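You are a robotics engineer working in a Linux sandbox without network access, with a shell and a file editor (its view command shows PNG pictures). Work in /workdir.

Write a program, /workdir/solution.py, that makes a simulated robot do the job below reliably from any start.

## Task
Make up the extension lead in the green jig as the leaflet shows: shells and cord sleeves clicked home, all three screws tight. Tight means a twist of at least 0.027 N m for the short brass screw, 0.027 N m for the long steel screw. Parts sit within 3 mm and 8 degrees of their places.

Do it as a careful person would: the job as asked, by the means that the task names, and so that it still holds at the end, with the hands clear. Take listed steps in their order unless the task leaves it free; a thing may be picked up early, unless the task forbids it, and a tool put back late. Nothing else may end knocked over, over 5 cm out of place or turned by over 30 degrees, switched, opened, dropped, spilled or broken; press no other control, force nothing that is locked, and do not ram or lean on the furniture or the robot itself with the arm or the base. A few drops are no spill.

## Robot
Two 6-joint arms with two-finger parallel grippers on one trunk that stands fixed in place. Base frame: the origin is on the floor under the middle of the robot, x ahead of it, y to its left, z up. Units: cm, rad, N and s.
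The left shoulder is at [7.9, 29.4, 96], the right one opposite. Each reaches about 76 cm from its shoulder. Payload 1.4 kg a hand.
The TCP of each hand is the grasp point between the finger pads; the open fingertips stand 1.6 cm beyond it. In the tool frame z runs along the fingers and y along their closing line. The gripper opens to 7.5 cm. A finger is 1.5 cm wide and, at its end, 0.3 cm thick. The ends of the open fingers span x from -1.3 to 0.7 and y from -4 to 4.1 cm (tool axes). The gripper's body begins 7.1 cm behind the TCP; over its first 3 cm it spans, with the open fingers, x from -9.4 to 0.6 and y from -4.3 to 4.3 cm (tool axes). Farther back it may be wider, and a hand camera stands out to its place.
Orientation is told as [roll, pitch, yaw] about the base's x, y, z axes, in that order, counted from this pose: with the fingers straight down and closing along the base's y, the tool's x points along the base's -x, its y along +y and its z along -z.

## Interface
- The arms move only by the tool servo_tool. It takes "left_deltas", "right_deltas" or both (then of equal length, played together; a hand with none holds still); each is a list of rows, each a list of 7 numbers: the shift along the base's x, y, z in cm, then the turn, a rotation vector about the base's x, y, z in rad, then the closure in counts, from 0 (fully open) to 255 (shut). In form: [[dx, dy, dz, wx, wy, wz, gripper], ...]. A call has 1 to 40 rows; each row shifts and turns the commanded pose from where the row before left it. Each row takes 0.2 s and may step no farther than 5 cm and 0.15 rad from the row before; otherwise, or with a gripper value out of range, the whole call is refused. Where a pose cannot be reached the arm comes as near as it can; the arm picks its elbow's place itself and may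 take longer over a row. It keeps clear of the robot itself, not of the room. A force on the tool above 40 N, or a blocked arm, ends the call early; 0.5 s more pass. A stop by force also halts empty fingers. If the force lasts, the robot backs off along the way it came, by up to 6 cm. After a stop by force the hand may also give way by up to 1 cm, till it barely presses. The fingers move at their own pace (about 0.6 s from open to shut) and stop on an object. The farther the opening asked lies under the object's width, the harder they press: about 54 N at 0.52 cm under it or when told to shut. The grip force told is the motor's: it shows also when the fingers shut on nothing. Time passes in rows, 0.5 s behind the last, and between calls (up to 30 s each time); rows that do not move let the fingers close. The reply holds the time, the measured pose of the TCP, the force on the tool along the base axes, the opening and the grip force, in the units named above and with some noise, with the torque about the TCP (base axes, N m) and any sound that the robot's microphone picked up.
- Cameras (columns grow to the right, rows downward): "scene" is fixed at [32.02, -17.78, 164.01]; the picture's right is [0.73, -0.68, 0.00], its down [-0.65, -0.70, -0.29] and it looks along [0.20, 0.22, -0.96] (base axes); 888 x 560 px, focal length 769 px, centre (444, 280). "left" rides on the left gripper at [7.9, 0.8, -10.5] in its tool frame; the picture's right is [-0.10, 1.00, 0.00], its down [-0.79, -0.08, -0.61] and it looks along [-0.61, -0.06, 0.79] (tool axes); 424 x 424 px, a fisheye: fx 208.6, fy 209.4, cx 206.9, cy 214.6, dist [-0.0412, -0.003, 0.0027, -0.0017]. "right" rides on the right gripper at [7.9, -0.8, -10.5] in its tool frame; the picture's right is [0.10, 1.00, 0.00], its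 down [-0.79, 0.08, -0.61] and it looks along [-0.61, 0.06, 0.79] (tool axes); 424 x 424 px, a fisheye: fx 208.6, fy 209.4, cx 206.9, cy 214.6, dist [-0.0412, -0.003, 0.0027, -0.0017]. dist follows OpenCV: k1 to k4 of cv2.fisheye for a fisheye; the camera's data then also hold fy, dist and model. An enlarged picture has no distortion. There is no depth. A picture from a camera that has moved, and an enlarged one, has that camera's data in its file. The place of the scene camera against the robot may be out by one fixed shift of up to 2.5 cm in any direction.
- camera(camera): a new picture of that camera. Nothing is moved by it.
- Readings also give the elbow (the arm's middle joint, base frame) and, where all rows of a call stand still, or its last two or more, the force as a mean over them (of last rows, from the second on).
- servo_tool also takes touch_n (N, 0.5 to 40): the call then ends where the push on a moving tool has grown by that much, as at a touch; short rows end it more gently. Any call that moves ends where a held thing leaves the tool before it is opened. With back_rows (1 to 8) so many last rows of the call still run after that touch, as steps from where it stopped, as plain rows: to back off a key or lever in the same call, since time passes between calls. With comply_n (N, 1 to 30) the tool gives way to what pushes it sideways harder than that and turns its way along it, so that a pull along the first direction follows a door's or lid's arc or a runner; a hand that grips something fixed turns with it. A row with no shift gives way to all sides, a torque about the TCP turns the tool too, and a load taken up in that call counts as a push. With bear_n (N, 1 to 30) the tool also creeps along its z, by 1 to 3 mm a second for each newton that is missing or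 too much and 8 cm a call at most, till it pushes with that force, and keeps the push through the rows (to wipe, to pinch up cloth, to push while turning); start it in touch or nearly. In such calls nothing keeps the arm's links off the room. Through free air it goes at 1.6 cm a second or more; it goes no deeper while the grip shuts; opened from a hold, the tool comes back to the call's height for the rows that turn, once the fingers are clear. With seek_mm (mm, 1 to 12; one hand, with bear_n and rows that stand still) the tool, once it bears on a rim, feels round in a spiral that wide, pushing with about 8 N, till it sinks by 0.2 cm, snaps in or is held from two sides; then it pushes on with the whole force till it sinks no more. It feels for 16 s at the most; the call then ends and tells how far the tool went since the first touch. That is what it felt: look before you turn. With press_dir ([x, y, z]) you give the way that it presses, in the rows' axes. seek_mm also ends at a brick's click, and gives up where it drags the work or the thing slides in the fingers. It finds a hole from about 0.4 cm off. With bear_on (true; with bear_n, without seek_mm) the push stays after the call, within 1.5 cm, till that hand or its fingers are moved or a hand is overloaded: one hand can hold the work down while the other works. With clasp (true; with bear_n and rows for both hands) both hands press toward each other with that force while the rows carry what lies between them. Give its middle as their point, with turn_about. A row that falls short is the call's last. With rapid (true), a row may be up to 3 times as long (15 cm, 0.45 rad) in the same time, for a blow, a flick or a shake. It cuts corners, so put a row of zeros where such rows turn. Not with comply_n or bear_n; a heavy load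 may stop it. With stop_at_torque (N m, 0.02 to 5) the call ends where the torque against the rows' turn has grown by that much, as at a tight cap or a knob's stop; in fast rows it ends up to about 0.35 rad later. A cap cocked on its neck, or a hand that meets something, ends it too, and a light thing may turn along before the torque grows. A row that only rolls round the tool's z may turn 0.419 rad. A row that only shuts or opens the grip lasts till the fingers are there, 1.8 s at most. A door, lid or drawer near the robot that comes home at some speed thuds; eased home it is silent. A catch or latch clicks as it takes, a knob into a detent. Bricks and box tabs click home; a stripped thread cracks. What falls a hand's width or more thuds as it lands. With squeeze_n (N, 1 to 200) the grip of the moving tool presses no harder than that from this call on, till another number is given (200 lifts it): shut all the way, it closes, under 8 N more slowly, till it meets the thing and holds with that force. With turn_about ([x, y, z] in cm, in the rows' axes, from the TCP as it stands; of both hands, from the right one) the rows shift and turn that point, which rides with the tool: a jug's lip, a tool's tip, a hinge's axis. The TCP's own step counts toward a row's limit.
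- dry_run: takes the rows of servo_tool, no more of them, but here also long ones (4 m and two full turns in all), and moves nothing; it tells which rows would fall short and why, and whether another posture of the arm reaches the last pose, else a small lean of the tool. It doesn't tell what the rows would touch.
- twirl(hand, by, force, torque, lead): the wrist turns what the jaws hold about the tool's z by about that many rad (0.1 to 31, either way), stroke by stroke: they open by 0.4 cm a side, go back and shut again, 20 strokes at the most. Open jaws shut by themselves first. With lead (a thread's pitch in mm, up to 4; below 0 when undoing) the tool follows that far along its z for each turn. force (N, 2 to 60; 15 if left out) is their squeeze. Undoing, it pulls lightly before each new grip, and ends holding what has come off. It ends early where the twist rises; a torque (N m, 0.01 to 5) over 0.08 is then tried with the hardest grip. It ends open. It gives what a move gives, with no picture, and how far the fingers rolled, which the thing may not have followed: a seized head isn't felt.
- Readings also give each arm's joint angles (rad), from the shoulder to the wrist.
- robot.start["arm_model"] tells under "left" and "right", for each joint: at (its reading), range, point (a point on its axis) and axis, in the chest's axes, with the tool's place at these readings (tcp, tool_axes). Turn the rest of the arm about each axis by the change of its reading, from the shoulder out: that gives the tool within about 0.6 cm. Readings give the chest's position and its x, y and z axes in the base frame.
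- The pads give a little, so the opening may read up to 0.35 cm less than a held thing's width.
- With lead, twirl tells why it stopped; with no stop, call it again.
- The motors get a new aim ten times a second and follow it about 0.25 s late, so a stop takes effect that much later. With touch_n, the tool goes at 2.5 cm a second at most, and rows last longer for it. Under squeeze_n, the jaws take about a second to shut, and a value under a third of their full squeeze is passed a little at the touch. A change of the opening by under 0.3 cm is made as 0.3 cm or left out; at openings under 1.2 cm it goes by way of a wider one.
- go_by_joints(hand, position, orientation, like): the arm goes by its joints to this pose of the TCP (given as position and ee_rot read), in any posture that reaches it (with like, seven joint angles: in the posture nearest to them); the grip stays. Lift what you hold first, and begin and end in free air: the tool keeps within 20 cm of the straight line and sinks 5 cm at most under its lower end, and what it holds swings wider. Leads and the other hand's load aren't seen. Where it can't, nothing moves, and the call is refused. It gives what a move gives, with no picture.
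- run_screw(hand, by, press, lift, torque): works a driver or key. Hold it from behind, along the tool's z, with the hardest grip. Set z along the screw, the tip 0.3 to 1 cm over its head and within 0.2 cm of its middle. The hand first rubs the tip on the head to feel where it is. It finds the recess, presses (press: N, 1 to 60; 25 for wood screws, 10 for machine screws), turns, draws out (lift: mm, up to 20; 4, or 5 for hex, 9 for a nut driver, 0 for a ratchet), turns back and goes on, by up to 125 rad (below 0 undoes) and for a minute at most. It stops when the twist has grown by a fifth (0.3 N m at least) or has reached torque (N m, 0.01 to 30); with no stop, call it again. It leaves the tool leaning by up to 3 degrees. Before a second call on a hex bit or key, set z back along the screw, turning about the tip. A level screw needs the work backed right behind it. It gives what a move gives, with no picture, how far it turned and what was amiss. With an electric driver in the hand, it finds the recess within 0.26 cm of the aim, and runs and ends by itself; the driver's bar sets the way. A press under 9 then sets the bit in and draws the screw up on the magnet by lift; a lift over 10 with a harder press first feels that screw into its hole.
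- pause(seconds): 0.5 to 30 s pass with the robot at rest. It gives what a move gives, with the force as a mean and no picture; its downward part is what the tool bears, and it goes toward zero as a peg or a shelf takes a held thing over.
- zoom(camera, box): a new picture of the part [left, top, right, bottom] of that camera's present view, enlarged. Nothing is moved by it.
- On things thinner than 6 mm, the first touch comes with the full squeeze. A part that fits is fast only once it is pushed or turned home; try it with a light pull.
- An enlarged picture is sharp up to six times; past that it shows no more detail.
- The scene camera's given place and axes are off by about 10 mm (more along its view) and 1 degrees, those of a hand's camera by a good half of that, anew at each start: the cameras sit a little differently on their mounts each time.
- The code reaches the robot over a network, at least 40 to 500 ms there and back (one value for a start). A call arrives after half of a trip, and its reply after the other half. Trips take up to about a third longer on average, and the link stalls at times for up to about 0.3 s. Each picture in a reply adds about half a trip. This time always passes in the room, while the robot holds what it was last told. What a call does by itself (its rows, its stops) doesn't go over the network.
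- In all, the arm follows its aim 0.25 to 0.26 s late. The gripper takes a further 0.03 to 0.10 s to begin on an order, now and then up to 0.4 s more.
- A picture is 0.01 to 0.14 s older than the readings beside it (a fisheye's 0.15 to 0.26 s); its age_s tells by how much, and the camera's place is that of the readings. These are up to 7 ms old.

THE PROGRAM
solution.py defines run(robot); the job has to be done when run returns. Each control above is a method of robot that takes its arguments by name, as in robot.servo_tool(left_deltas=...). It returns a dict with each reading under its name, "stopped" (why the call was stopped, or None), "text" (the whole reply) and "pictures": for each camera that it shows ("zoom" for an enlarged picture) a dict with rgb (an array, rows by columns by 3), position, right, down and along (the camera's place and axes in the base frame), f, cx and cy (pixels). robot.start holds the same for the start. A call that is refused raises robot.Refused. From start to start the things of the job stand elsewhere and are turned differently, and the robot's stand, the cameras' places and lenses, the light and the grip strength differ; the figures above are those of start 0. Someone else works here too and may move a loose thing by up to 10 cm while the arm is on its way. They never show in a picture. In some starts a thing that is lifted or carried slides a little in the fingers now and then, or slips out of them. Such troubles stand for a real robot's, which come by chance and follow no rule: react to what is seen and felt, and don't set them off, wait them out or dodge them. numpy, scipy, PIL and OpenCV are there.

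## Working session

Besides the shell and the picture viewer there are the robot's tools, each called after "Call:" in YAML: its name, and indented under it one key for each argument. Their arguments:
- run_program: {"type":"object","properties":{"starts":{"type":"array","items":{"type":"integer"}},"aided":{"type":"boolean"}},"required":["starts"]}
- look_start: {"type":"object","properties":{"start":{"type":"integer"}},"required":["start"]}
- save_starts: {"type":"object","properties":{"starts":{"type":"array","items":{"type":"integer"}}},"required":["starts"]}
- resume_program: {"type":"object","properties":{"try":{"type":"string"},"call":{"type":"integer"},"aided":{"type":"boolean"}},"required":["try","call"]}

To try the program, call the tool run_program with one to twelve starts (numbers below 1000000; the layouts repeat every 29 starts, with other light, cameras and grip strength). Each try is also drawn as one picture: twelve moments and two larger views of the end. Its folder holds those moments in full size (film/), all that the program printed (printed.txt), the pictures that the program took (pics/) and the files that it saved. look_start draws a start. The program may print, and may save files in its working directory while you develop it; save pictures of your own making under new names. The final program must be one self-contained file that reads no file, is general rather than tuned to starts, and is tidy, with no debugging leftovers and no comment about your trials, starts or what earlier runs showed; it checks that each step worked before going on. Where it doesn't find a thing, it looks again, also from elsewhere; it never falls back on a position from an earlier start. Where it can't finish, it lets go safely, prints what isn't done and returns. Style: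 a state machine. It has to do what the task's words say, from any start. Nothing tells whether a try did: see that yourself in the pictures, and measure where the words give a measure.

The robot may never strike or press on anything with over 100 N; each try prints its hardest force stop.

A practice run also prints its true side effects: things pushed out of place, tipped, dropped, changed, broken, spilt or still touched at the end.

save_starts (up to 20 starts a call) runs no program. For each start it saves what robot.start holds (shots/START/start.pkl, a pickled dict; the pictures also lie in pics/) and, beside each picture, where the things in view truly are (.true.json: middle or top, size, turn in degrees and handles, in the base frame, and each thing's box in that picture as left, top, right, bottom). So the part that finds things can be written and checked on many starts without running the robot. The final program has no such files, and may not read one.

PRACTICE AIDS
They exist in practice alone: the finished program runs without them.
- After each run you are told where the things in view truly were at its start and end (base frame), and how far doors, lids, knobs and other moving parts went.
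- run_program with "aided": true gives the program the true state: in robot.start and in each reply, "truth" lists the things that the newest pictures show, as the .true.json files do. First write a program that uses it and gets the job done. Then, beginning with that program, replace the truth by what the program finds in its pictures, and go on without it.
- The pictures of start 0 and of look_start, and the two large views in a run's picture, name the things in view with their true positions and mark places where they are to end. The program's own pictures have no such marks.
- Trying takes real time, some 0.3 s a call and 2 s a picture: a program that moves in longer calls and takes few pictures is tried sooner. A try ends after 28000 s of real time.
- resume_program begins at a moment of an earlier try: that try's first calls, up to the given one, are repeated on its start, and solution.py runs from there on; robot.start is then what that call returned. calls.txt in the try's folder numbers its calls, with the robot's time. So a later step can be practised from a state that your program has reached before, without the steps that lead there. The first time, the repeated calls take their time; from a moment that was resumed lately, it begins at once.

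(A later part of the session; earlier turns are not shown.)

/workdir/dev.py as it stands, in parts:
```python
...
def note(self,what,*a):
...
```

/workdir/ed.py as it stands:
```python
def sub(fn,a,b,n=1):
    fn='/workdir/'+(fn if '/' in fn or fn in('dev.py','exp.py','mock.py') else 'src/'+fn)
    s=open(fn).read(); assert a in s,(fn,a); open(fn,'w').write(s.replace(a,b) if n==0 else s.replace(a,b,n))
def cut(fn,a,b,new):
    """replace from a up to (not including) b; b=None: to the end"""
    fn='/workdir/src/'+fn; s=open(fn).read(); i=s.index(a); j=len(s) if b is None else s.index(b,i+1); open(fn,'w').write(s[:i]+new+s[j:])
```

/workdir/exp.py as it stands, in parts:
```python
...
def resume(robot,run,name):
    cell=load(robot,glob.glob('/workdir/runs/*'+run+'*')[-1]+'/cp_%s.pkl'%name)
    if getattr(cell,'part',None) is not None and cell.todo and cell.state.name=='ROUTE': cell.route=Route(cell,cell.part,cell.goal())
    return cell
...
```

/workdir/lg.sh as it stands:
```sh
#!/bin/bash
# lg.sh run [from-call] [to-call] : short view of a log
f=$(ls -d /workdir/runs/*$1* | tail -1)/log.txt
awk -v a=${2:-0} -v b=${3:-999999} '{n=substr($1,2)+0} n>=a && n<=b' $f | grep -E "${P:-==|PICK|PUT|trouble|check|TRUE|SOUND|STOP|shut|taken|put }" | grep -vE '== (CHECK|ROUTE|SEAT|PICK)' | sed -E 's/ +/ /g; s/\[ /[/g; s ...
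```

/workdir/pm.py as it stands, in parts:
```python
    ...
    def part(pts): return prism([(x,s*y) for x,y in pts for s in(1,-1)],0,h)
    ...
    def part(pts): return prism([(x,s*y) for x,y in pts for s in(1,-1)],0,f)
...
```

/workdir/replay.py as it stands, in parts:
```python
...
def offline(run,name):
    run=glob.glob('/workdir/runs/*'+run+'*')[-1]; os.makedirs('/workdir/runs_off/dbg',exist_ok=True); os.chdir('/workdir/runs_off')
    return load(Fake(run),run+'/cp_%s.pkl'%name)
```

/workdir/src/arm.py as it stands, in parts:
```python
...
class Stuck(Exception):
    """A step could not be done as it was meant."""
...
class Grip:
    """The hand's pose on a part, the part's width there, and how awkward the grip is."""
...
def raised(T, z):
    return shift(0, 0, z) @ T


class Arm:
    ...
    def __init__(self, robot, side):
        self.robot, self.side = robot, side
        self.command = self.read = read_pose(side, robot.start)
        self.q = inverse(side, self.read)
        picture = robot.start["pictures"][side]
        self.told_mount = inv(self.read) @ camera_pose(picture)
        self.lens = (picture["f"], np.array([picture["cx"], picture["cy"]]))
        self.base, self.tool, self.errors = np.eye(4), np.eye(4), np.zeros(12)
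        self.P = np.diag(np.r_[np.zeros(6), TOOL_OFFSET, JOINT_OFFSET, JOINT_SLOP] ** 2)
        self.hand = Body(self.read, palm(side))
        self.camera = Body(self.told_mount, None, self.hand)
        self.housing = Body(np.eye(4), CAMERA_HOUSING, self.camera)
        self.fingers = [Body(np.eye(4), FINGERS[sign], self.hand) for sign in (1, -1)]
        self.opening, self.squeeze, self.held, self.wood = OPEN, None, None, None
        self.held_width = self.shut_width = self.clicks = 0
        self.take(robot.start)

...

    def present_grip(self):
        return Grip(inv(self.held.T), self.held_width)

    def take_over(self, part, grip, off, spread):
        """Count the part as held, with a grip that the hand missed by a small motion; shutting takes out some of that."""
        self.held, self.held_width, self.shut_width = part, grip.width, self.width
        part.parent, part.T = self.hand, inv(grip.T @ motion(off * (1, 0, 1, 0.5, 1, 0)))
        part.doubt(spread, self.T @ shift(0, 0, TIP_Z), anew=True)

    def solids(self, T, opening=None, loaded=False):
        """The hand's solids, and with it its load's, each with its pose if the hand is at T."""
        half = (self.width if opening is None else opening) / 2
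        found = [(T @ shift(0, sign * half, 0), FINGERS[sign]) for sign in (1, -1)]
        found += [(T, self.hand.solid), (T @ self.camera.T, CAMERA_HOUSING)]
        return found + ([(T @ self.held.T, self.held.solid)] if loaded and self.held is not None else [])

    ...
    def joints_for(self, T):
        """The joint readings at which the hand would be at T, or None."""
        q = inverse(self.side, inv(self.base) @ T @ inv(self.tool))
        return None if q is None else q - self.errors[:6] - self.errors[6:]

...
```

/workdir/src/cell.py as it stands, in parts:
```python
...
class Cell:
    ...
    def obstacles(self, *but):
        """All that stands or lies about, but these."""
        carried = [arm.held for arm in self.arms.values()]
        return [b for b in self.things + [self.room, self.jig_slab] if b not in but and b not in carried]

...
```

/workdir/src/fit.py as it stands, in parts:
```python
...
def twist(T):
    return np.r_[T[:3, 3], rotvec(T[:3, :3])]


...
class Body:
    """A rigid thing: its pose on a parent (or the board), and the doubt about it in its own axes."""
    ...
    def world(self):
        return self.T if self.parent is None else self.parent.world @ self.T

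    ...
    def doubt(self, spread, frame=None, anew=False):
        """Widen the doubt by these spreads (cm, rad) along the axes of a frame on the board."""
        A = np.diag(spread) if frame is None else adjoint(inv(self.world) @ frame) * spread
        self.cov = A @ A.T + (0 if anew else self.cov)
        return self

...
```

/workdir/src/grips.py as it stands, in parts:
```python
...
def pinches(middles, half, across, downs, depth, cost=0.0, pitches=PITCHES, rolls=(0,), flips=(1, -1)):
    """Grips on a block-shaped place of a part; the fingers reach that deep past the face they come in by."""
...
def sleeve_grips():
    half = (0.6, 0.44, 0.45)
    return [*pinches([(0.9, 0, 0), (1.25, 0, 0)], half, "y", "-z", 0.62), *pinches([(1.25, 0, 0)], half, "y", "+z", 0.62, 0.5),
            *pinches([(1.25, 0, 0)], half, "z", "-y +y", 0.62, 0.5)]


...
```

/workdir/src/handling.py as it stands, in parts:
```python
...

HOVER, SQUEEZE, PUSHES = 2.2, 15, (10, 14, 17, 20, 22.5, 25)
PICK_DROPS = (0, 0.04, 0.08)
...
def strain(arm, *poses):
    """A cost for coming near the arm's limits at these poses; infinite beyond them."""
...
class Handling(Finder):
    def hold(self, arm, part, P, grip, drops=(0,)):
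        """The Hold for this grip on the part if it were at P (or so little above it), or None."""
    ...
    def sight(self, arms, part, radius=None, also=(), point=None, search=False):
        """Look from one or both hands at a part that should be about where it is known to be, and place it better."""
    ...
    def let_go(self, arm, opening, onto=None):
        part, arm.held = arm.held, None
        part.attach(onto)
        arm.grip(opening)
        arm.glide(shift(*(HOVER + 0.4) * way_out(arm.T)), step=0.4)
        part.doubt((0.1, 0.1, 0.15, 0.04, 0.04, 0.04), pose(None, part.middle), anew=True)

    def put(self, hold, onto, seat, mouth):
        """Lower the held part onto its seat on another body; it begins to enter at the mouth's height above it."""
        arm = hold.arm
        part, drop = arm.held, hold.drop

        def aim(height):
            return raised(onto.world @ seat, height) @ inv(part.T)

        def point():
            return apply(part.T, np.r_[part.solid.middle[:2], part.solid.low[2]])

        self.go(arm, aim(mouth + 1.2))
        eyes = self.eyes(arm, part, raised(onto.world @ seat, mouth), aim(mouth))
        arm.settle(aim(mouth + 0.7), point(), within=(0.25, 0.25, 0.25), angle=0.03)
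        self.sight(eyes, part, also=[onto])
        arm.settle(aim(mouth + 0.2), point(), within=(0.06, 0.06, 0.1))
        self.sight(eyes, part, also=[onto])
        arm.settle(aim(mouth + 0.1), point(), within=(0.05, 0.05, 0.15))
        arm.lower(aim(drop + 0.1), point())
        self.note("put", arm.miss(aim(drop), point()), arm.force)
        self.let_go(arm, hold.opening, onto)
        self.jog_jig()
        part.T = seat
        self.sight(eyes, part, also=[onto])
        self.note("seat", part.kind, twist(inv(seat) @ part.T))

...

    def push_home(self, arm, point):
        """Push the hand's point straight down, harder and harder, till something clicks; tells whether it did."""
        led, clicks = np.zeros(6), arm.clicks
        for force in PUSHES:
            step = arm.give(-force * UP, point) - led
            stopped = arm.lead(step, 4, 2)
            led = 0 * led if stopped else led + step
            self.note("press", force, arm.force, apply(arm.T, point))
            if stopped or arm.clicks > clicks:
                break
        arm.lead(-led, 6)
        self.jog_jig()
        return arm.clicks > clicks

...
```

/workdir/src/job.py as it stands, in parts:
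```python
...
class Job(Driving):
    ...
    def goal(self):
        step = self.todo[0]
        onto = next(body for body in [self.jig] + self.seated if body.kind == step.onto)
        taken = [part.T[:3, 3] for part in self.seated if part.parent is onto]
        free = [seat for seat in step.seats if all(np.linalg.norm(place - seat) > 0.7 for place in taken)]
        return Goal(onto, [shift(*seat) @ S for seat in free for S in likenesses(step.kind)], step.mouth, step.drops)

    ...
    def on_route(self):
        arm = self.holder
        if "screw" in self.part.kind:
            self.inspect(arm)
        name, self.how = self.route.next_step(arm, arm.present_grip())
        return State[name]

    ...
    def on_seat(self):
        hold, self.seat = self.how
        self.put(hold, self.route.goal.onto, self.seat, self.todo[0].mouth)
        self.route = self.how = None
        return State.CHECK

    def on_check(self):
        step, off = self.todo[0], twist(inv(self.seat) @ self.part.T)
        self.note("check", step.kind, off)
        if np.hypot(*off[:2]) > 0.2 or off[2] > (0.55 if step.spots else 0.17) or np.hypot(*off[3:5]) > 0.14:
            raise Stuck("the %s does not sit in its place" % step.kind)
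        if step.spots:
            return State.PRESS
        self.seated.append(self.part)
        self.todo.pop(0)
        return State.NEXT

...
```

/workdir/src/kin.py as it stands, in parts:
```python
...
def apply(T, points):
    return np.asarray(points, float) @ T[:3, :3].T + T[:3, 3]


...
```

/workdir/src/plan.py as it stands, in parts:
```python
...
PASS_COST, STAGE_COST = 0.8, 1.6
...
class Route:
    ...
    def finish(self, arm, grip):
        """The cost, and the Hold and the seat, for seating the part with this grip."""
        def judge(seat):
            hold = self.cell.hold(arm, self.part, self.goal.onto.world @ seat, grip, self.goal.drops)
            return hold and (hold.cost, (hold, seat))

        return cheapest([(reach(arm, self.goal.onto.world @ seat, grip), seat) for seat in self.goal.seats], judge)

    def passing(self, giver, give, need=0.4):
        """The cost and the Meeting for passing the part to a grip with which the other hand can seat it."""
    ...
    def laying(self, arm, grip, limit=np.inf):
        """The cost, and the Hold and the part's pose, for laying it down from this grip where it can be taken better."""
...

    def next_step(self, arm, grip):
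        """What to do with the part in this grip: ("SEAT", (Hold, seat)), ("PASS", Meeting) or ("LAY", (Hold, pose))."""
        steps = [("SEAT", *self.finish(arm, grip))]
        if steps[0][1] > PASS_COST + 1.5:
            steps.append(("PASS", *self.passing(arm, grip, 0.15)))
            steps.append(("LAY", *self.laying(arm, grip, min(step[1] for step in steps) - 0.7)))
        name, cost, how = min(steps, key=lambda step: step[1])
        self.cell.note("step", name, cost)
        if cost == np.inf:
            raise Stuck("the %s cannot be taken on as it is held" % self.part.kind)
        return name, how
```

Call:
run_program:
  starts: [0,7]
  aided: true

```text
start 0: the program ran to its end; ended at 541 s after 242 calls; force stops 0; side effects: el plug is still touched; picture: runs/047_start0/film.png
truly, at the start (base frame, cm): brass prong middle [51.5, 6.3, 73.3], turned 98.0 degrees; brass contact rail middle [49.3, 27.2, 72.2], turned 156.0 degrees; brass prong middle [46.6, 7.3, 73.3], turned 139.0 degrees; brass contact rail middle [48.4, 12.8, 73.5], turned 2.0 degrees; white lower shell middle [60.8, 4.5, 74.0], turned -90.0 degrees; cream lower shell middle [61.0, 13.5, 74.0], turned -90.0 degrees; white upper shell middle [54.6, 4.5, 74.0], turned -90.0 degrees; cream upper shell middle [54.3, 13.5, 73.6], turned -90.0 degrees; white cord sleeve middle [57.0, -21.1, 74.0], turned -90.0 degrees; black cord sleeve middle [51.2, -21.6, 74.0], turned -90.0 degrees; long steel screw middle [55.1, 21.5, 73.2], turned 63.0 degrees; long steel screw middle [42.3, 21.3, 72.2], turned 157.0 degrees; yellow flat screwdriver middle [60.1, 21.8, 79.7], turned -90.0 degrees; green jig middle [53.8, -7.0, 74.4], turned -90.0 degrees; lead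 work board middle [53.8, -10.0, 74.6], turned -90.0 degrees; short grey cord middle [53.8, -34.6, 73.3]
truly, at the end (base frame, cm): brass prong middle [51.5, 6.3, 73.3], turned 98.0 degrees; brass contact rail middle [49.3, 27.2, 72.2], turned 156.0 degrees; brass contact rail middle [48.4, 12.8, 73.5], turned 2.0 degrees; white lower shell middle [60.6, 4.6, 76.9], turned -90.0 degrees; cream lower shell middle [51.2, -7.0, 75.0], turned -90.0 degrees; white upper shell middle [54.6, 4.5, 74.0], turned -90.0 degrees; cream upper shell middle [54.3, 13.5, 73.6], turned -90.0 degrees; white cord sleeve middle [57.0, -21.1, 74.0], turned -90.0 degrees; black cord sleeve middle [51.2, -21.6, 74.0], turned -90.0 degrees; green jig middle [53.8, -7.0, 74.4], turned -90.0 degrees; lead work board middle [53.8, -10.0, 74.6], turned -90.0 degrees; yellow flat screwdriver middle [60.1, 21.8, 79.7], turned -90.0 degrees; white plug middle [74.7, 15.0, 73.7], turned 85.0 degrees; white plug middle [72.8, 19.1, 73.3], turned -151.0 degrees; orange tester screwdriver middle [68.0, 25.1, 72.6], turned -12.0 degrees; white plug middle [72.2, 22.9, 74.0], turned 161.0 degrees

start 7: the program ran to its end; ended at 654 s after 253 calls; force stops 0; side effects: el block is still touched; picture: runs/047_start7/film.png
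truly, at the start (base frame, cm): brass prong middle [45.1, 3.6, 73.8], turned 152.0 degrees; brass contact rail middle [46.4, 11.0, 73.5], turned 75.0 degrees; brass prong middle [45.1, -1.6, 73.3], turned -96.0 degrees; brass contact rail middle [43.8, 31.0, 72.5], turned 37.0 degrees; white lower shell middle [60.8, 4.5, 74.0], turned -90.0 degrees; cream lower shell middle [61.0, 13.5, 74.0], turned -90.0 degrees; white upper shell middle [54.6, 4.5, 74.0], turned -90.0 degrees; cream upper shell middle [54.3, 13.5, 73.6], turned -90.0 degrees; white cord sleeve middle [57.0, -21.1, 74.0], turned -90.0 degrees; black cord sleeve middle [51.2, -21.6, 74.0], turned -90.0 degrees; short brass screw middle [59.0, 32.1, 72.2], turned -176.0 degrees; long steel screw middle [43.9, 25.7, 72.2], turned 144.0 degrees; long steel screw middle [55.2, 29.7, 72.2], turned -60.0 degrees; green jig middle [53.8, -7.0, 74.4], turned -90.0 degrees; lead work board middle [53.8, -10.0, 74.6], turned -90.0 degrees; yellow flat screwdriver middle [60.1, 21.8, 79.7], turned -90.0 degrees
truly, at the end (base frame, cm): brass prong middle [45.1, 3.6, 73.8], turned 152.0 degrees; brass contact rail middle [46.4, 11.0, 73.5], turned 75.0 degrees; brass prong middle [45.1, -1.6, 73.3], turned -96.0 degrees; brass contact rail middle [43.8, 31.0, 72.5], turned 37.0 degrees; white lower shell middle [60.8, 4.5, 74.0], turned -90.0 degrees; cream lower shell middle [60.8, 13.5, 77.1], turned -90.0 degrees; white upper shell middle [54.6, 4.5, 74.0], turned -90.0 degrees; cream upper shell middle [54.3, 13.5, 73.6], turned -90.0 degrees; white cord sleeve middle [57.0, -21.1, 74.0], turned -90.0 degrees; black cord sleeve middle [51.2, -21.6, 74.0], turned -90.0 degrees; short brass screw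 middle [59.0, 32.1, 72.2], turned -176.0 degrees; long steel screw middle [43.9, 25.7, 72.2], turned 144.0 degrees; long steel screw middle [55.2, 29.7, 72.2], turned -60.0 degrees; yellow flat screwdriver middle [60.1, 21.8, 79.7], turned -90.0 degrees; orange tester screwdriver middle [68.0, 25.1, 72.6], turned -12.0 degrees; green jig middle [53.8, -7.0, 74.4], turned -90.0 degrees
```

```bash
cd /workdir; ./lg.sh 047_start0 150; ./lg.sh 047_start7 150
```

```text
[183] == NEXT cream lower shell real 320 cpu 136
[183] PICK left tilt=[-46. 0.] x=[0. -0.7] open=1.86 cost=0.08 gT=[-1.9 -0.65 1.92] w=0.76 drop=0.00 [-20.5 7.2 0.6 0. 0. 0. ]
[197] shut [-0.015 -0.082 -0.029 0.002 -0. -0.003] 0.65 0.76 41.1
[199] PUT left tilt=[-46. -0.] x=[0. -0.7] open=1.86 cost=0.08 gT=[-1.9 -0.66 1.95] w=0.76 drop=0.00 [0. -2.6 1.55 0. 0. 0. ]
[222] put (array([-0.041, 0.008, -0.068]), array([-0.002, 0.002, -0. ])) [-0.298 0.302 0.003]
[226] TRUE [-0. -2.6 2. 0. 0. ] est [0.04 -2.59 2. ]
[226] check cream lower shell [0.03 -0.007 0.004 -0.02 -0.002 0. ]
[226] == NEXT white lower shell real 371 cpu 146
[226] TRUE [-0. -2.6 2. 0. 0. ] est [0.04 -2.59 2. ]
[226] PICK left tilt=[-46. 0.] x=[0. -0.7] open=1.20 cost=0.58 gT=[-0.46 -0.67 1.82] w=0.76 drop=0.00 [-11.5 7. 0.6 0. 0. 0. ]
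[240] shut [0.021 0.037 -0.062 0.001 0.001 0.001] 0.68 0.76 19.1
[242] trouble the white lower shell cannot be taken on as it is held
[242] == RECOVER white lower shell real 392 cpu 155
[242] == FINISH white lower shell real 392 cpu 155
[234] == NEXT cream lower shell real 418 cpu 168
[234] PICK left tilt=[-46. 0.] x=[0. -0.7] open=1.86 cost=0.07 gT=[-1.9 -0.65 1.92] w=0.76 drop=0.00 [-20.5 7.2 0.6 0. 0. 0. ]
[251] shut [0.069 0.048 0.029 -0.001 -0. 0.001] 0.68 0.76 14.9
[253] trouble the cream lower shell cannot be taken on as it is held
[253] == RECOVER cream lower shell real 449 cpu 183
[253] == FINISH cream lower shell real 449 cpu 183
```

```bash
cd /workdir; ls runs/047_start7/cp* runs/047_start0/cp*| tr '\n' ' '; cat > t7.py <<'E'
from replay import *
for run,cp in (('047_start7','253'),('047_start0','242')):
    cell=offline(run,cp); arm=cell.holder; part=arm.held; g=arm.present_grip(); goal=cell.goal(); P=goal.onto.world@goal.seats[0]
    best=min(GRIPS[part.kind],key=lambda G:np.abs(G.T-g.T).sum()); print(tw(inv(best.T)@g.T),tw(cell.jig.T))
    for G in (best,g):
        T=P@G.T; print(arm.joints_for(T),arm.joints_for(raised(T,HOVER)),strain(arm,T,raised(T,HOVER)))
        print([round(gap(arm.solids(raised(T,d),G.width),cell.obstacles(part),.3),2) for d in goal.drops],[round(gap(arm.solids(T,G.width+2*m)[:2],[Body(P,part.solid)],.3),3) for m in (.55,.35,.22)],cell.hold(arm,part,P,G,goal.drops))
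E
python3 t7.py
```

```text
runs/047_start0/cp_183.pkl runs/047_start0/cp_199.pkl runs/047_start0/cp_226.pkl runs/047_start0/cp_242.pkl runs/047_start7/cp_234.pkl runs/047_start7/cp_253.pkl [ 0.07  0.    0.03 -0.04 -0.01  0.  ] [0. 0. 0. 0. 0. 0.]
[-0.787  0.942  1.457  0.047  0.481  0.594] [-0.786  0.894  1.447  0.104  0.481  0.594] 0.028002109357348315
[0.3, 0.3, 0.3, 0.3, 0.3, 0.3, 0.3] [np.float64(0.045), np.float64(0.045), np.float64(0.045)] <handling.Hold object at 0x7f1a5d7fa7b0>
[-0.787  0.943  1.458  0.046  0.482  0.595] [-0.787  0.896  1.448  0.102  0.482  0.594] 0.027851556108609343
[0.3, 0.3, 0.3, 0.3, 0.3, 0.3, 0.3] [np.float64(-0.007), np.float64(-0.007), np.float64(-0.007)] None
[ 0.02  0.   -0.06  0.02  0.07 -0.  ] [ 0.04  0.01  0.   -0.    0.   -0.09]
[-0.741  1.357  0.632  0.512  0.483  0.514] [-0.74   1.322  0.616  0.564  0.483  0.514] 0.6907016343751619
[np.float64(0.3), 0.3, 0.3, 0.3, 0.3, 0.3] [np.float64(-0.124), np.float64(0.04), np.float64(0.04)] <handling.Hold object at 0x7f1a5cf0dd10>
[-0.741  1.354  0.637  0.512  0.483  0.515] [-0.741  1.318  0.621  0.563  0.483  0.515] 0.6763707306377557
[0.3, 0.3, 0.3, 0.3, 0.3, 0.3] [np.float64(-0.112), np.float64(0.018), np.float64(0.018)] None
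```

```bash
cd /workdir; python3 - <<'E'
from ed import *
sub('arm.py','''    def present_grip(self):
        return Grip(inv(self.held.T), self.held_width)
''','''    def present_grip(self):
        return Grip(inv(self.held.T), self.meant_grip.width)
''')
sub('arm.py','self.held, self.held_width, self.shut_width = part, grip.width, self.width','self.held, self.meant_grip, self.shut_width = part, grip, self.width')
sub('arm.py','self.held_width = self.shut_width = self.clicks = 0','self.meant_grip, self.shut_width, self.clicks = None, 0.0, 0')
cut('plan.py','    def next_step',None,'''    def next_step(self, arm):
        """What to do with the held part: ("SEAT", (Hold, seat)), ("PASS", Meeting) or ("LAY", (Hold, pose))."""
        present, meant = arm.present_grip(), arm.meant_grip
        near = np.linalg.norm(twist(inv(meant.T) @ present.T) * (1, 1, 1, 2, 2, 2)) < 0.25
        for grip in [meant, present][::1 if near else -1]:
            steps = [("SEAT", *self.finish(arm, grip))]
            if steps[0][1] > PASS_COST + 1.5:
                steps.append(("PASS", *self.passing(arm, grip, 0.4 if grip is meant else 0.15)))
                steps.append(("LAY", *self.laying(arm, grip, min(step[1] for step in steps) - 0.7)))
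            name, cost, how = min(steps, key=lambda step: step[1])
            self.cell.note("step", name, cost, near)
            if cost < np.inf:
                return name, how
        raise Stuck("the %s cannot be taken on as it is held" % self.part.kind)
''')
sub('job.py','self.route.next_step(arm, arm.present_grip())','self.route.next_step(arm)')
E
P="clues|found" ./lg.sh 047_start7 | cut -c1-110
cat > rs.sh <<'E'
#!/bin/bash
# rs.sh run cp [extra python] : solution.py that resumes a checkpoint
cat > /workdir/solution.py <<X
import sys; sys.path.insert(0,'/workdir')
from exp import *
def run(robot):
    cell=resume(robot,'$1','$2')
    $3
    cell.run()
X
E
chmod +x rs.sh; ./rs.sh 047_start0 226
```

```text
[87] clues cream upper shell [(63, -20, 0), (44, -5, -10), (40, -19, 0), (38, -24, 0), (38, -7, -9), (37, -23,
[99] found cream upper shell 77.475 1.0 [-20.576 0.53 -0.031 -0.005 -0.004 0. ]
[99] clues rail [(63, -38, -9), (43, -18, -7), (39, -18, -7), (39, -38, -9), (37, -37, -10), (24, -20, -6)]
[111] found rail 33.377 0.826 [-38.023 -10.002 -0.441 0.082 -0.041 -0.935]
[123] found rail 37.634 0.875 [-18.019 -7.4 0.523 -0.027 0. -0.268]
[123] clues prong [(44, -5, -8), (35, -10, -8), (15, -39, 4), (14, -39, 4)]
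[135] found prong 33.387 0.833 [-5.39 -8.658 0.274 0.019 -0.175 -0.112]
[147] found prong 30.019 0.73 [-10.652 -8.69 0.87 0.32 0.232 -2.038]
[147] clues brass screw [(35, -39, 5), (13, -39, 4), (12, -25, 9)]
[159] found brass screw 7.348 0.621 [-39.134 5.863 -0.712 -1.079 -1.151 -1.267]
[159] found brass screw 8.319 0.621 [-39.132 5.859 -0.715 -1.232 0.935 1.097]
[159] clues steel screw [(47, -32, -9), (37, 0, -5), (37, 0, -5), (35, 0, -5), (35, 0, -5), (32, -36, 1)]
[171] found steel screw 4.183 0.542 [-33.278 -9.306 -0.763 -0.664 -1.412 -0.683]
[171] found steel screw 4.257 0.54 [-33.259 -9.296 -0.777 -1.681 0.504 1.494]
[183] found steel screw -0.066 0.62 [-0.008 -5.545 1.065 -1.934 -0.349 -2.105]
[183] found steel screw -3.248 0.57 [1.324 -5.563 1.409 -0.44 0.97 0.319]
[195] found steel screw 8.656 0.634 [-37.404 0.997 -0.707 0.386 -1.428 0.427]
[195] found steel screw 9.015 0.65 [-37.391 0.993 -0.658 1.807 0.4 -1.961]
[208] found steel screw -6.343 0.431 [-5.712 2.688 1.793 0.06 -1.49 0.056]
[208] found steel screw -4.871 0.458 [-4.078 3.668 1.29 -0.332 1.63 0.438]
[220] found steel screw 0.197 0.291 [-15.239 -11.905 -0.734 -2.049 -0.025 -2.355]
[220] found steel screw -8.932 0.248 [-16.251 -11.758 -0.63 -0.036 1.214 0.369]
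[234] found steel screw -5.781 0.101 [-39.016 -12.162 -0.757 -0.011 -1.552 -0.007]
[234] found steel screw -7.618 0.104 [-36.379 -12.327 -1.428 0.411 1.997 0.095]
```

Call:
resume_program:
  try: "047_start0"
  call: 226
  aided: true

```text
start 0: the program ran to its end; ended at 1329 s after 449 calls; force stops 0; side effects: none; picture: runs/048_start0/film.png
truly, at the start (base frame, cm): brass prong middle [51.5, 6.3, 73.3], turned 98.0 degrees; brass contact rail middle [49.3, 27.2, 72.2], turned 156.0 degrees; brass prong middle [46.6, 7.3, 73.3], turned 139.0 degrees; brass contact rail middle [48.4, 12.8, 73.5], turned 2.0 degrees; white lower shell middle [60.8, 4.5, 74.0], turned -90.0 degrees; cream lower shell middle [61.0, 13.5, 74.0], turned -90.0 degrees; white upper shell middle [54.6, 4.5, 74.0], turned -90.0 degrees; cream upper shell middle [54.3, 13.5, 73.6], turned -90.0 degrees; white cord sleeve middle [57.0, -21.1, 74.0], turned -90.0 degrees; black cord sleeve middle [51.2, -21.6, 74.0], turned -90.0 degrees; long steel screw middle [55.1, 21.5, 73.2], turned 63.0 degrees; long steel screw middle [42.3, 21.3, 72.2], turned 157.0 degrees; yellow flat screwdriver middle [60.1, 21.8, 79.7], turned -90.0 degrees; green jig middle [53.8, -7.0, 74.4], turned -90.0 degrees; lead work board middle [53.8, -10.0, 74.6], turned -90.0 degrees; short grey cord middle [53.8, -34.6, 73.3]
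truly, at the end (base frame, cm): brass prong middle [56.1, -7.0, 75.1], turned -89.0 degrees; brass contact rail middle [52.2, -6.5, 75.3], turned -91.0 degrees; brass prong middle [58.0, -7.0, 75.1], turned -88.0 degrees; brass contact rail middle [50.3, -6.5, 75.3], turned -91.0 degrees; white lower shell middle [57.1, -9.2, 74.9], turned -90.0 degrees; cream lower shell middle [51.2, -7.0, 75.0], turned -90.0 degrees; white upper shell middle [54.7, 4.5, 74.0], turned -90.0 degrees; cream upper shell middle [54.3, 13.5, 73.6], turned -90.0 degrees; white cord sleeve middle [57.0, -21.1, 74.0], turned -90.0 degrees; black cord sleeve middle [50.6, -12.5, 75.4], turned -85.0 degrees; long steel screw middle [55.2, 21.4, 73.2], turned -9.0 degrees; long steel screw middle [42.3, 21.3, 72.2], turned 157.0 degrees; lead work board middle [53.8, -10.0, 74.6], turned -90.0 degrees; green jig middle [53.8, -7.0, 74.4], turned -90.0 degrees; short grey cord middle [53.9, -30.6, 73.3]; extension lead leaflet middle [77.5, -10.8, 84.4], turned -90.0 degrees
```

```bash
cd /workdir; ./lg.sh 048
```

```text
[226] PICK left tilt=[-46. 0.] x=[0. -0.7] open=1.20 cost=0.58 gT=[-0.46 -0.67 1.82] w=0.76 drop=0.00 [-11.5 7. 0.6 0. 0. 0. ]
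[251] shut [-0.117 -0.046 0.057 0.001 0.004 -0. ] 0.68 0.76 19.3
[253] PUT left tilt=[-46. 0.] x=[-0. -0.7] open=1.20 cost=1.16 gT=[-0.46 -0.67 1.82] w=0.76 drop=0.00 [2.2 3.2 1.55 0. 0. 0. ]
[284] put (array([0.018, -0.088, -0.022]), array([-0.003, 0.001, -0.004])) [-3.719 -3.883 0.186]
[288] TRUE [2.2 3.2 1.9 0. 0. ] est [2.22 3.27 1.92]
[288] check white lower shell [0.027 0.059 0.03 -0.003 0.002 -0.002]
[288] == NEXT prong real 235 cpu 17
[288] TRUE [2.2 3.2 1.9 0. 0. ] est [2.22 3.27 1.92]
[288] PICK right tilt=[22. -0.] x=[-0.9 -0.1] open=1.50 cost=0.65 gT=[-0.73 0. 1.67] w=0.40 drop=0.00 [-13.33 -2.36 0.26 -14.72 -1.22 -171.36]
[324] shut [0.029 0.092 0.076 -0. 0.004 0.001] 0.3 0.4 16.4
[329] == LAY prong real 289 cpu 28
[329] PUT right tilt=[21. 0.] x=[-0.9 0. ] open=1.50 cost=0.00 gT=[-0.73 0. 1.67] w=0.40 drop=0.00 [4. -9. 0.24 14.38 -0. 179.42]
[342] put (array([0.029, -0.056, -0.073]), array([-0.004, -0.001, 0.003])) [0.779 -1.136 1.18 ]
[346] PICK right tilt=[12. 1.] x=[1. 0.] open=1.50 cost=0.11 gT=[-0.13 0. 1.65] w=0.40 drop=0.00 [4.06 -8.92 0.17 19.38 1.42 178.75]
[370] shut [-0.063 -0.023 0.08 0.003 0.002 -0.003] 0.33 0.4 14.6
[372] PUT right tilt=[24. -0.] x=[-0.9 0. ] open=1.50 cost=0.44 gT=[-0.13 0. 1.65] w=0.40 drop=0.10 [-2.25 -0.95 0.55 0. 0. 0. ]
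[391] put (array([-0.002, 0.111, -0.039]), array([0.004, 0.001, 0. ])) [-0.096 0.689 0.515]
[395] TRUE [-0. 2.2 2.1 1. 5. ] est [0.03 2.21 2.09]
[395] check prong [0.071 -0.053 -0.052 -0.003 -0.087 0.023]
[395] == NEXT prong real 381 cpu 50
[395] TRUE [-0. 2.2 2.1 1. 5. ] est [0.03 2.21 2.09]
[395] PICK left tilt=[-14. 0.] x=[-0.6 -0.7] open=1.50 cost=0.05 gT=[-0.14 0. 1.69] w=0.40 drop=0.00 [-14.32 -7.18 0.25 -11.29 -4.84 -130.26]
[421] shut [-0.011 0.024 0.1 -0.001 -0.002 -0.001] 0.3 0.4 13.6
[423] == LAY prong real 421 cpu 59
[423] PUT left tilt=[-15. 0.] x=[-0.8 -0.5] open=1.50 cost=0.19 gT=[-0.14 0. 1.69] w=0.40 drop=0.00 [-4. -9. 0.24 -11.99 -3.21 -149.58]
[437] put (array([-0.042, 0.037, -0.146]), array([-0.002, -0.003, 0.003])) [0.3 -0.308 0.596]
[441] PICK right tilt=[29. 1.] x=[0.8 0.4] open=1.50 cost=0.32 gT=[-0.33 0. 1.59] w=0.40 drop=0.00 [-3.87 -9.07 0.13 -6.9 -2.67 -150.12]
[460] shut [0.055 -0.093 0.048 0.002 0.009 0.001] 0.33 0.4 21.2
[462] PUT right tilt=[34. -0.] x=[-0.8 -0. ] open=1.50 cost=0.84 gT=[-0.33 0. 1.59] w=0.40 drop=0.20 [-2.25 0.95 0.55 0. 0. 0. ]
[481] put (array([-0.001, 0.014, 0.058]), array([0.002, -0.001, 0.001])) [1.579 -1.925 0.364]
[485] TRUE [-0. 4.2 2.1 2. 5. ] est [0.03 4.27 2.07]
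[485] check prong [0.065 0.017 -0.068 -0.009 -0.103 -0.005]
[485] == NEXT rail real 504 cpu 73
[485] TRUE [-0. 4.2 2.1 2. 5. ] est [0.03 4.27 2.07]
[485] PICK left tilt=[-34. 2.] x=[0. -0.8] open=1.52 cost=0.00 gT=[-0.43 0. 1.78] w=0.42 drop=0.00 [-19.83 -5.4 0.57 1.59 1.66 92.5 ]
[502] shut [-0.018 -0.004 0.018 0.004 -0. -0. ] 0.35 0.42 17.7
[504] PUT left tilt=[-34. -1.] x=[-0.8 -0. ] open=1.52 cost=0.65 gT=[-0.43 0. 1.78] w=0.42 drop=0.10 [-0.5 -0.95 0.75 0. 0. 0. ]
[524] put (array([-0.111, -0.02 , -0.105]), array([-0.002, 0.003, -0. ])) [-0.095 0.797 0.408]
[528] TRUE [-0.5 -3.6 2.3 1. 0. ] est [-0.49 -3.5 2.29]
[528] check rail [0.004 -0.035 -0.043 -0.022 -0.001 0.007]
[528] == NEXT rail real 568 cpu 94
[528] TRUE [-0.5 -3.6 2.3 1. 0. ] est [-0.49 -3.5 2.29]
[528] PICK left tilt=[0. 0.] x=[-0.4 -0.9] open=2.21 cost=0.09 gT=[-0.05 1.48 0. ] w=1.11 drop=0.00 [-34.23 -4.53 -0.75 55.83 -86.16 -86.64]
[551] shut [-0.004 0.006 0.102 0.002 0.001 -0.001] 1.02 1.11 16.6
[555] == PASS rail real 642 cpu 145
[581] taken [-0.081 0.031 -0.017 0.002 0. -0. ] 0.38 0.42 19.8
[583] PUT right tilt=[-12. -1.] x=[-1. -0.] open=1.52 cost=0.67 gT=[2.67 -0. 1.83] w=0.42 drop=0.10 [-0.5 0.95 0.75 0. 0. 0. ]
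[620] put (array([-0.08 , -0.126, -0.06 ]), array([-0.004, -0.002, 0.002])) [-2.241 5.343 -0.899]
[624] TRUE [-0.4 -1.6 2.3 0. 0. ] est [-0.39 -1.58 2.32]
[624] check rail [0.054 -0.001 0.031 0.039 -0.001 -0.001]
[624] == NEXT black sleeve real 723 cpu 161
[624] TRUE [-0.4 -1.6 2.3 0. 0. ] est [-0.39 -1.58 2.32]
[624] PICK right tilt=[12. 0.] x=[-1. 0.] open=1.98 cost=0.04 gT=[1.45 0. 1.49] w=0.88 drop=0.00 [14.8 -2.6 1.05 0. 0. 0. ]
[642] shut [0.007 0.078 0.026 -0.002 -0. -0. ] 0.85 0.88 16.9
[646] PUT right tilt=[15. -1.] x=[-1. -0.] open=1.98 cost=0.05 gT=[1.62 -0.01 1.32] w=0.88 drop=0.00 [4.82 0. 0.9 0. 0. 0. ]
[671] put (array([0.085, -0.066, -0.142]), array([-0.003, -0.003, 0.002])) [0.451 -1.507 4.37 ]
[675] TRUE [5.5 -3.2 2.4 5. 14. ] est [5.49 -3.21 2.4 ]
[675] check black sleeve [0.812 -0.641 -0.094 0.004 0.175 0.076]
[675] trouble the black sleeve does not sit in its place
[675] == RECOVER black sleeve real 792 cpu 172
[675] == FINISH black sleeve real 792 cpu 172
```

```bash
cd /workdir; P="look|put|seat" ./lg.sh 048 640 680; cat show.py | head -20; n=$(ls runs/048*/dbg/*.jpg | tail -1 | sed 's/.*\///; s/.jpg//; s/^0*//'); python3 show.py 048 1 $((n-2))-$n
```

```text
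[646] look #43 r 0.60/0.56 u2=14 black_sleeve:0.54/1425(61) f:0.92/162(27) f:0.80/408(42) | b:-0.12,0.00,0.07,-0.8,-2.5,-0.3 h:0.01,0.00,0.02,0.0,0.0,
[652] look #44 r 0.59/0.58 u2=16 jig:0.68/2078(106) cream_lower:0.56/3459(91) black_sleeve:0.50/1387(51) f:0.56/163(13) f:0.79/385(41) | b:0.00,0.00,0
[656] look #45 r 0.60/0.58 u2=5 jig:0.68/2099(106) cream_lower:0.57/3638(93) black_sleeve:0.50/1377(50) f:0.59/156(14) f:0.80/401(42) | b:-0.00,-0.00,
[671] put (array([0.085, -0.066, -0.142]), array([-0.003, -0.003, 0.002])) [0.451 -1.507 4.37 ]
[675] look #46 r 0.46/0.53 u2=32 jig:0.57/2350(81) cream_lower:0.58/3663(97) black_sleeve:0.16/1399(-18) f:0.69/157(17) f:0.79/362(39) | b:0.06,0.03,0
[675] look #47 r 0.53/0.54 u2=50 jig:0.58/2322(84) cream_lower:0.59/3781(101) black_sleeve:0.45/1376(39) f:0.66/194(19) f:0.78/362(38) | b:0.81,-0.64,
[675] seat black sleeve [0.812 -0.641 -0.094 0.004 0.175 0.076]
import sys,glob
from dbg import *
run=sys.argv[1]; run=sorted(glob.glob('/workdir/runs/*'))[-1] if run=='-' else glob.glob('/workdir/runs/*'+run+'*')[-1]
cols=int(sys.argv[2]); ims=[]
for a in sys.argv[3:]:
    for n in (range(int(a.split('-')[0]),int(a.split('-')[1])+1) if '-' in a else [int(a)]):
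        im=np.array(Image.open(run+'/dbg/%04d.jpg'%n))
        if im.shape[0]==424: ims+=[im[:,k:k+424] for k in range(0,im.shape[1],424)]
        else: ims.append(cv2.resize(im[:,164:724],(424,424),interpolation=cv2.INTER_AREA))
grid(ims,cols,'/workdir/pics/a.png')
```

View /workdir/pics/a.png

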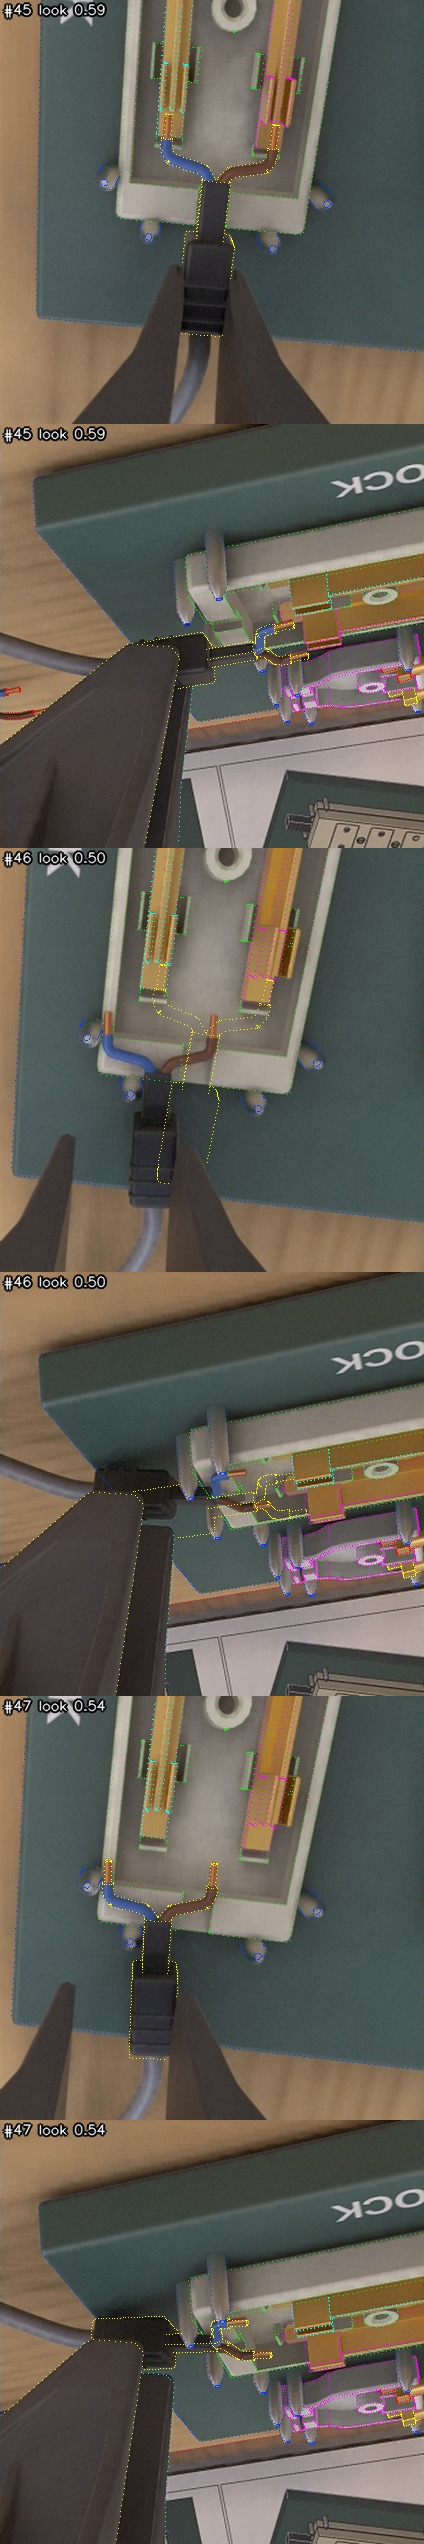

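```bash
cd /workdir; python3 - <<'E'
from ed import *
sub('handling.py','def put(self, hold, onto, seat, mouth):\n        """Lower the held part onto its seat on another body; it begins to enter at the mouth\'s height above it."""',
'def put(self, hold, onto, seat, mouth, catch=None):\n        """Lower the held part onto its seat on another body; it begins to enter at the mouth\'s height above it.\n\n        A part with a catch (a point in its own axes) is pushed home there before it is let go.\n        """')
sub('handling.py','''        self.let_go(arm, hold.opening, onto)
''','''        if catch is not None:
            arm.grip(0, 200)
            self.sight(eyes, part, also=[onto])
            self.push_home(arm, apply(part.T, catch), lambda: self.sight(eyes, part.doubt((.05,.02,.05,.02,.1,.02), arm.T), also=[onto]) and self.note("pushed", twist(inv(onto.world @ seat) @ part.world)))
        self.let_go(arm, hold.opening, onto)
''')
sub('handling.py','def push_home(self, arm, point):','def push_home(self, arm, point, watch=lambda: 0):')
sub('handling.py','            if stopped or arm.clicks > clicks:','            watch()\n            if stopped or arm.clicks > clicks:')
sub('handling.py','(10, 14, 17,','(6, 10, 14, 17,')
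sub('job.py','self.seat, self.todo[0].mouth)','self.seat, self.todo[0].mouth, (-0.35, 0, 0) if "sleeve" in self.part.kind else None)')
sub('job.py','        if step.spots:\n','        if step.spots and "sleeve" not in step.kind:\n')
sub('grips.py','[(0.9, 0, 0), (1.25, 0, 0)], half, "y", "-z", 0.62),','[(0.55, 0, 0)], half, "y", "-z", 0.62), *pinches([(0.9, 0, 0)], half, "y", "-z", 0.62, 0.6),\n           ')
E
./rs.sh 048_start0 624 "LEAFLET; cell.todo=cell.todo[:2]"
```

```text
(no output)
```

Call:
resume_program:
  try: "048_start0"
  call: 624
  aided: true

```text
start 0: the program ran to its end; ended at 1352 s after 67 calls; force stops 0; side effects: none; picture: runs/049_start0/film.png
truly, at the start (base frame, cm): brass prong middle [51.5, 6.3, 73.3], turned 98.0 degrees; brass contact rail middle [49.3, 27.2, 72.2], turned 156.0 degrees; brass prong middle [46.6, 7.3, 73.3], turned 139.0 degrees; brass contact rail middle [48.4, 12.8, 73.5], turned 2.0 degrees; white lower shell middle [60.8, 4.5, 74.0], turned -90.0 degrees; cream lower shell middle [61.0, 13.5, 74.0], turned -90.0 degrees; white upper shell middle [54.6, 4.5, 74.0], turned -90.0 degrees; cream upper shell middle [54.3, 13.5, 73.6], turned -90.0 degrees; white cord sleeve middle [57.0, -21.1, 74.0], turned -90.0 degrees; black cord sleeve middle [51.2, -21.6, 74.0], turned -90.0 degrees; long steel screw middle [55.1, 21.5, 73.2], turned 63.0 degrees; long steel screw middle [42.3, 21.3, 72.2], turned 157.0 degrees; yellow flat screwdriver middle [60.1, 21.8, 79.7], turned -90.0 degrees; green jig middle [53.8, -7.0, 74.4], turned -90.0 degrees; lead work board middle [53.8, -10.0, 74.6], turned -90.0 degrees; short grey cord middle [53.8, -34.6, 73.3]
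truly, at the end (base frame, cm): brass prong middle [55.9, -7.1, 75.1], turned -90.0 degrees; brass contact rail middle [52.0, -6.5, 75.3], turned -91.0 degrees; brass prong middle [57.8, -7.1, 75.1], turned -88.0 degrees; brass contact rail middle [50.1, -6.5, 75.3], turned -91.0 degrees; white lower shell middle [56.9, -9.3, 74.9], turned -91.0 degrees; cream lower shell middle [51.1, -7.0, 75.0], turned -91.0 degrees; white upper shell middle [54.7, 4.5, 74.0], turned -90.0 degrees; cream upper shell middle [54.3, 13.5, 73.6], turned -90.0 degrees; white cord sleeve middle [57.0, -21.1, 74.0], turned -90.0 degrees; black cord sleeve middle [51.0, -11.9, 75.4], turned -91.0 degrees; short brass screw middle [53.0, 20.7, 73.2], turned -68.0 degrees; long steel screw middle [55.2, 21.4, 73.2], turned -8.0 degrees; long steel screw middle [42.3, 21.3, 72.2], turned 157.0 degrees; lead work board middle [53.8, -10.0, 74.6], turned -90.0 degrees; green jig middle [53.7, -7.0, 74.4], turned -91.0 degrees; short grey cord middle [53.9, -30.4, 73.4]
```

```bash
cd /workdir; P="PICK|PUT|trouble|check|TRUE|SOUND|STOP|shut|put |press|pushed" ./lg.sh 049
```

```text
[624] PICK right tilt=[12. 0.] x=[-1. 0.] open=1.98 cost=0.04 gT=[0.75 0. 1.49] w=0.88 drop=0.00 [14.8 -2.6 1.05 0. 0. 0. ]
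[640] shut [0.025 0.013 0.03 0.001 0.003 0.002] 0.85 0.88 17.0
[644] PUT right tilt=[12. -1.] x=[-1. 0.] open=1.32 cost=0.77 gT=[0.75 0. 1.49] w=0.88 drop=0.10 [4.82 0. 0.9 0. 0. 0. ]
[665] put (array([0.004, 0.044, -0.017]), array([-0.002, 0.003, 0.002])) [0.882 -1.42 0.474]
[669] press 6 [0.044 -0.527 5.36 ] [4.728 -2.564 2.391]
[671] pushed [0.17 -0.005 0.002 0.003 -0.006 0.002]
[672] press 10 [0.474 -1.032 9.982] [4.598 -2.605 2.324]
[674] pushed [0.173 -0.009 -0.039 0.005 -0.006 -0.001]
[675] press 14 [0.324 -0.647 13.101] [4.539 -2.677 2.348]
[677] pushed [0.173 -0.006 -0.044 0.012 -0.002 0. ]
[678] press 17 [0.04 -1.174 15.487] [4.594 -2.604 2.335]
[680] pushed [0.172 -0.004 -0.044 0.011 -0.003 0.002]
[681] press 20 [0.008 -1.669 18.956] [4.645 -2.597 2.31 ]
[683] pushed [0.171 -0.001 -0.044 0.014 0.004 0.004]
[684] SOUND heard: snap
[684] press 22.5 [-0.738 -0.122 20.188] [4.812 -2.688 1.75 ]
[686] pushed [0.404 -0.005 -0.569 0.019 0.071 0.001]
[691] TRUE [4.9 -2.8 2.4 -1. 0. ] est [4.9 -2.73 2.4 ]
[691] check black sleeve [0.2 0.013 -0.043 -0.027 -0.014 0.007]
[691] trouble the black sleeve does not sit in its place
```

```bash
cd /workdir; P="look" ./lg.sh 049 680 692 | cut -c1-140; n=$(ls runs/049*/dbg/*.jpg | tail -1 | sed 's/.*\///; s/.jpg//; s/^0*//'); python3 show.py 049 4 $((n-3))-$n; grep -E "^68[1-9]" runs/049*/trace.txt | cut -c1-210
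```

```text
[680] look #10 r 0.56/0.51 u2=13 jig:0.61/2208(91) cream_lower:0.48/3577(67) black_sleeve:0.45/1199(36) f:0.86/175(26) f:0.67/433(34) | b:-0
[683] look #11 r 0.55/0.52 u2=17 jig:0.61/2205(90) cream_lower:0.48/3588(66) black_sleeve:0.44/1258(36) f:0.86/174(26) f:0.67/433(34) | b:-0
[686] look #12 r 0.42/0.42 u2=48 jig:0.64/2182(98) cream_lower:0.27/3682(6) black_sleeve:0.36/717(12) f:0.73/163(20) f:0.69/401(34) | b:0.03
[691] look #13 r 0.58/0.56 u2=64 jig:0.60/2375(90) cream_lower:0.59/3734(100) black_sleeve:0.41/1492(35) f:0.64/103(11) f:0.74/336(34) | b:0
681 r n6  cmd   0.59  -0.81  -0.98 | got  -0.03  -0.04  -0.06 | lag   3.58  -4.68  -6.38 | F   0.0  -1.7  19.0 | qlag  -0.04   5.49   3.83   1.13  -7.74  -0.07 | at   5.46  -2.59   2.04 w0.85  
684 r n6  cmd   0.51  -0.70  -0.78 | got   0.14  -0.09  -0.52 | lag   3.89  -5.30  -6.62 | F  -0.7  -0.1  20.2 | qlag  -0.15   5.78   4.20   1.57  -7.96   0.02 | at   5.63  -2.68   1.50 w0.85  
687 r n7  cmd  -4.36   5.87   8.06 | got  -0.31   0.43   0.59 | lag  -0.21   0.17   0.89 | F  -0.2   4.6  -1.2 | qlag  -0.23  -0.97   0.10   0.22   1.18  -0.10 | at   5.41  -2.19   2.09 w0.85  
688 r n2  cmd   0.00   0.00   0.00 | got   0.06   0.05  -0.03 | lag  -0.27   0.12   0.92 | F  -0.0   0.3  -1.0 | qlag  -0.11  -0.99   0.01   0.40   1.08  -0.03 | at   5.47  -2.15   2.05 w1.23  
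689 r n8  cmd  -0.00  -0.00   2.60 | got  -0.02   0.16   2.75 | lag  -0.25  -0.05   0.76 | F  -0.5   3.5  -0.5 | qlag  -0.15  -0.73  -0.07   0.62   1.24   0.01 | at   5.46  -2.03   4.68 w1.35  
```

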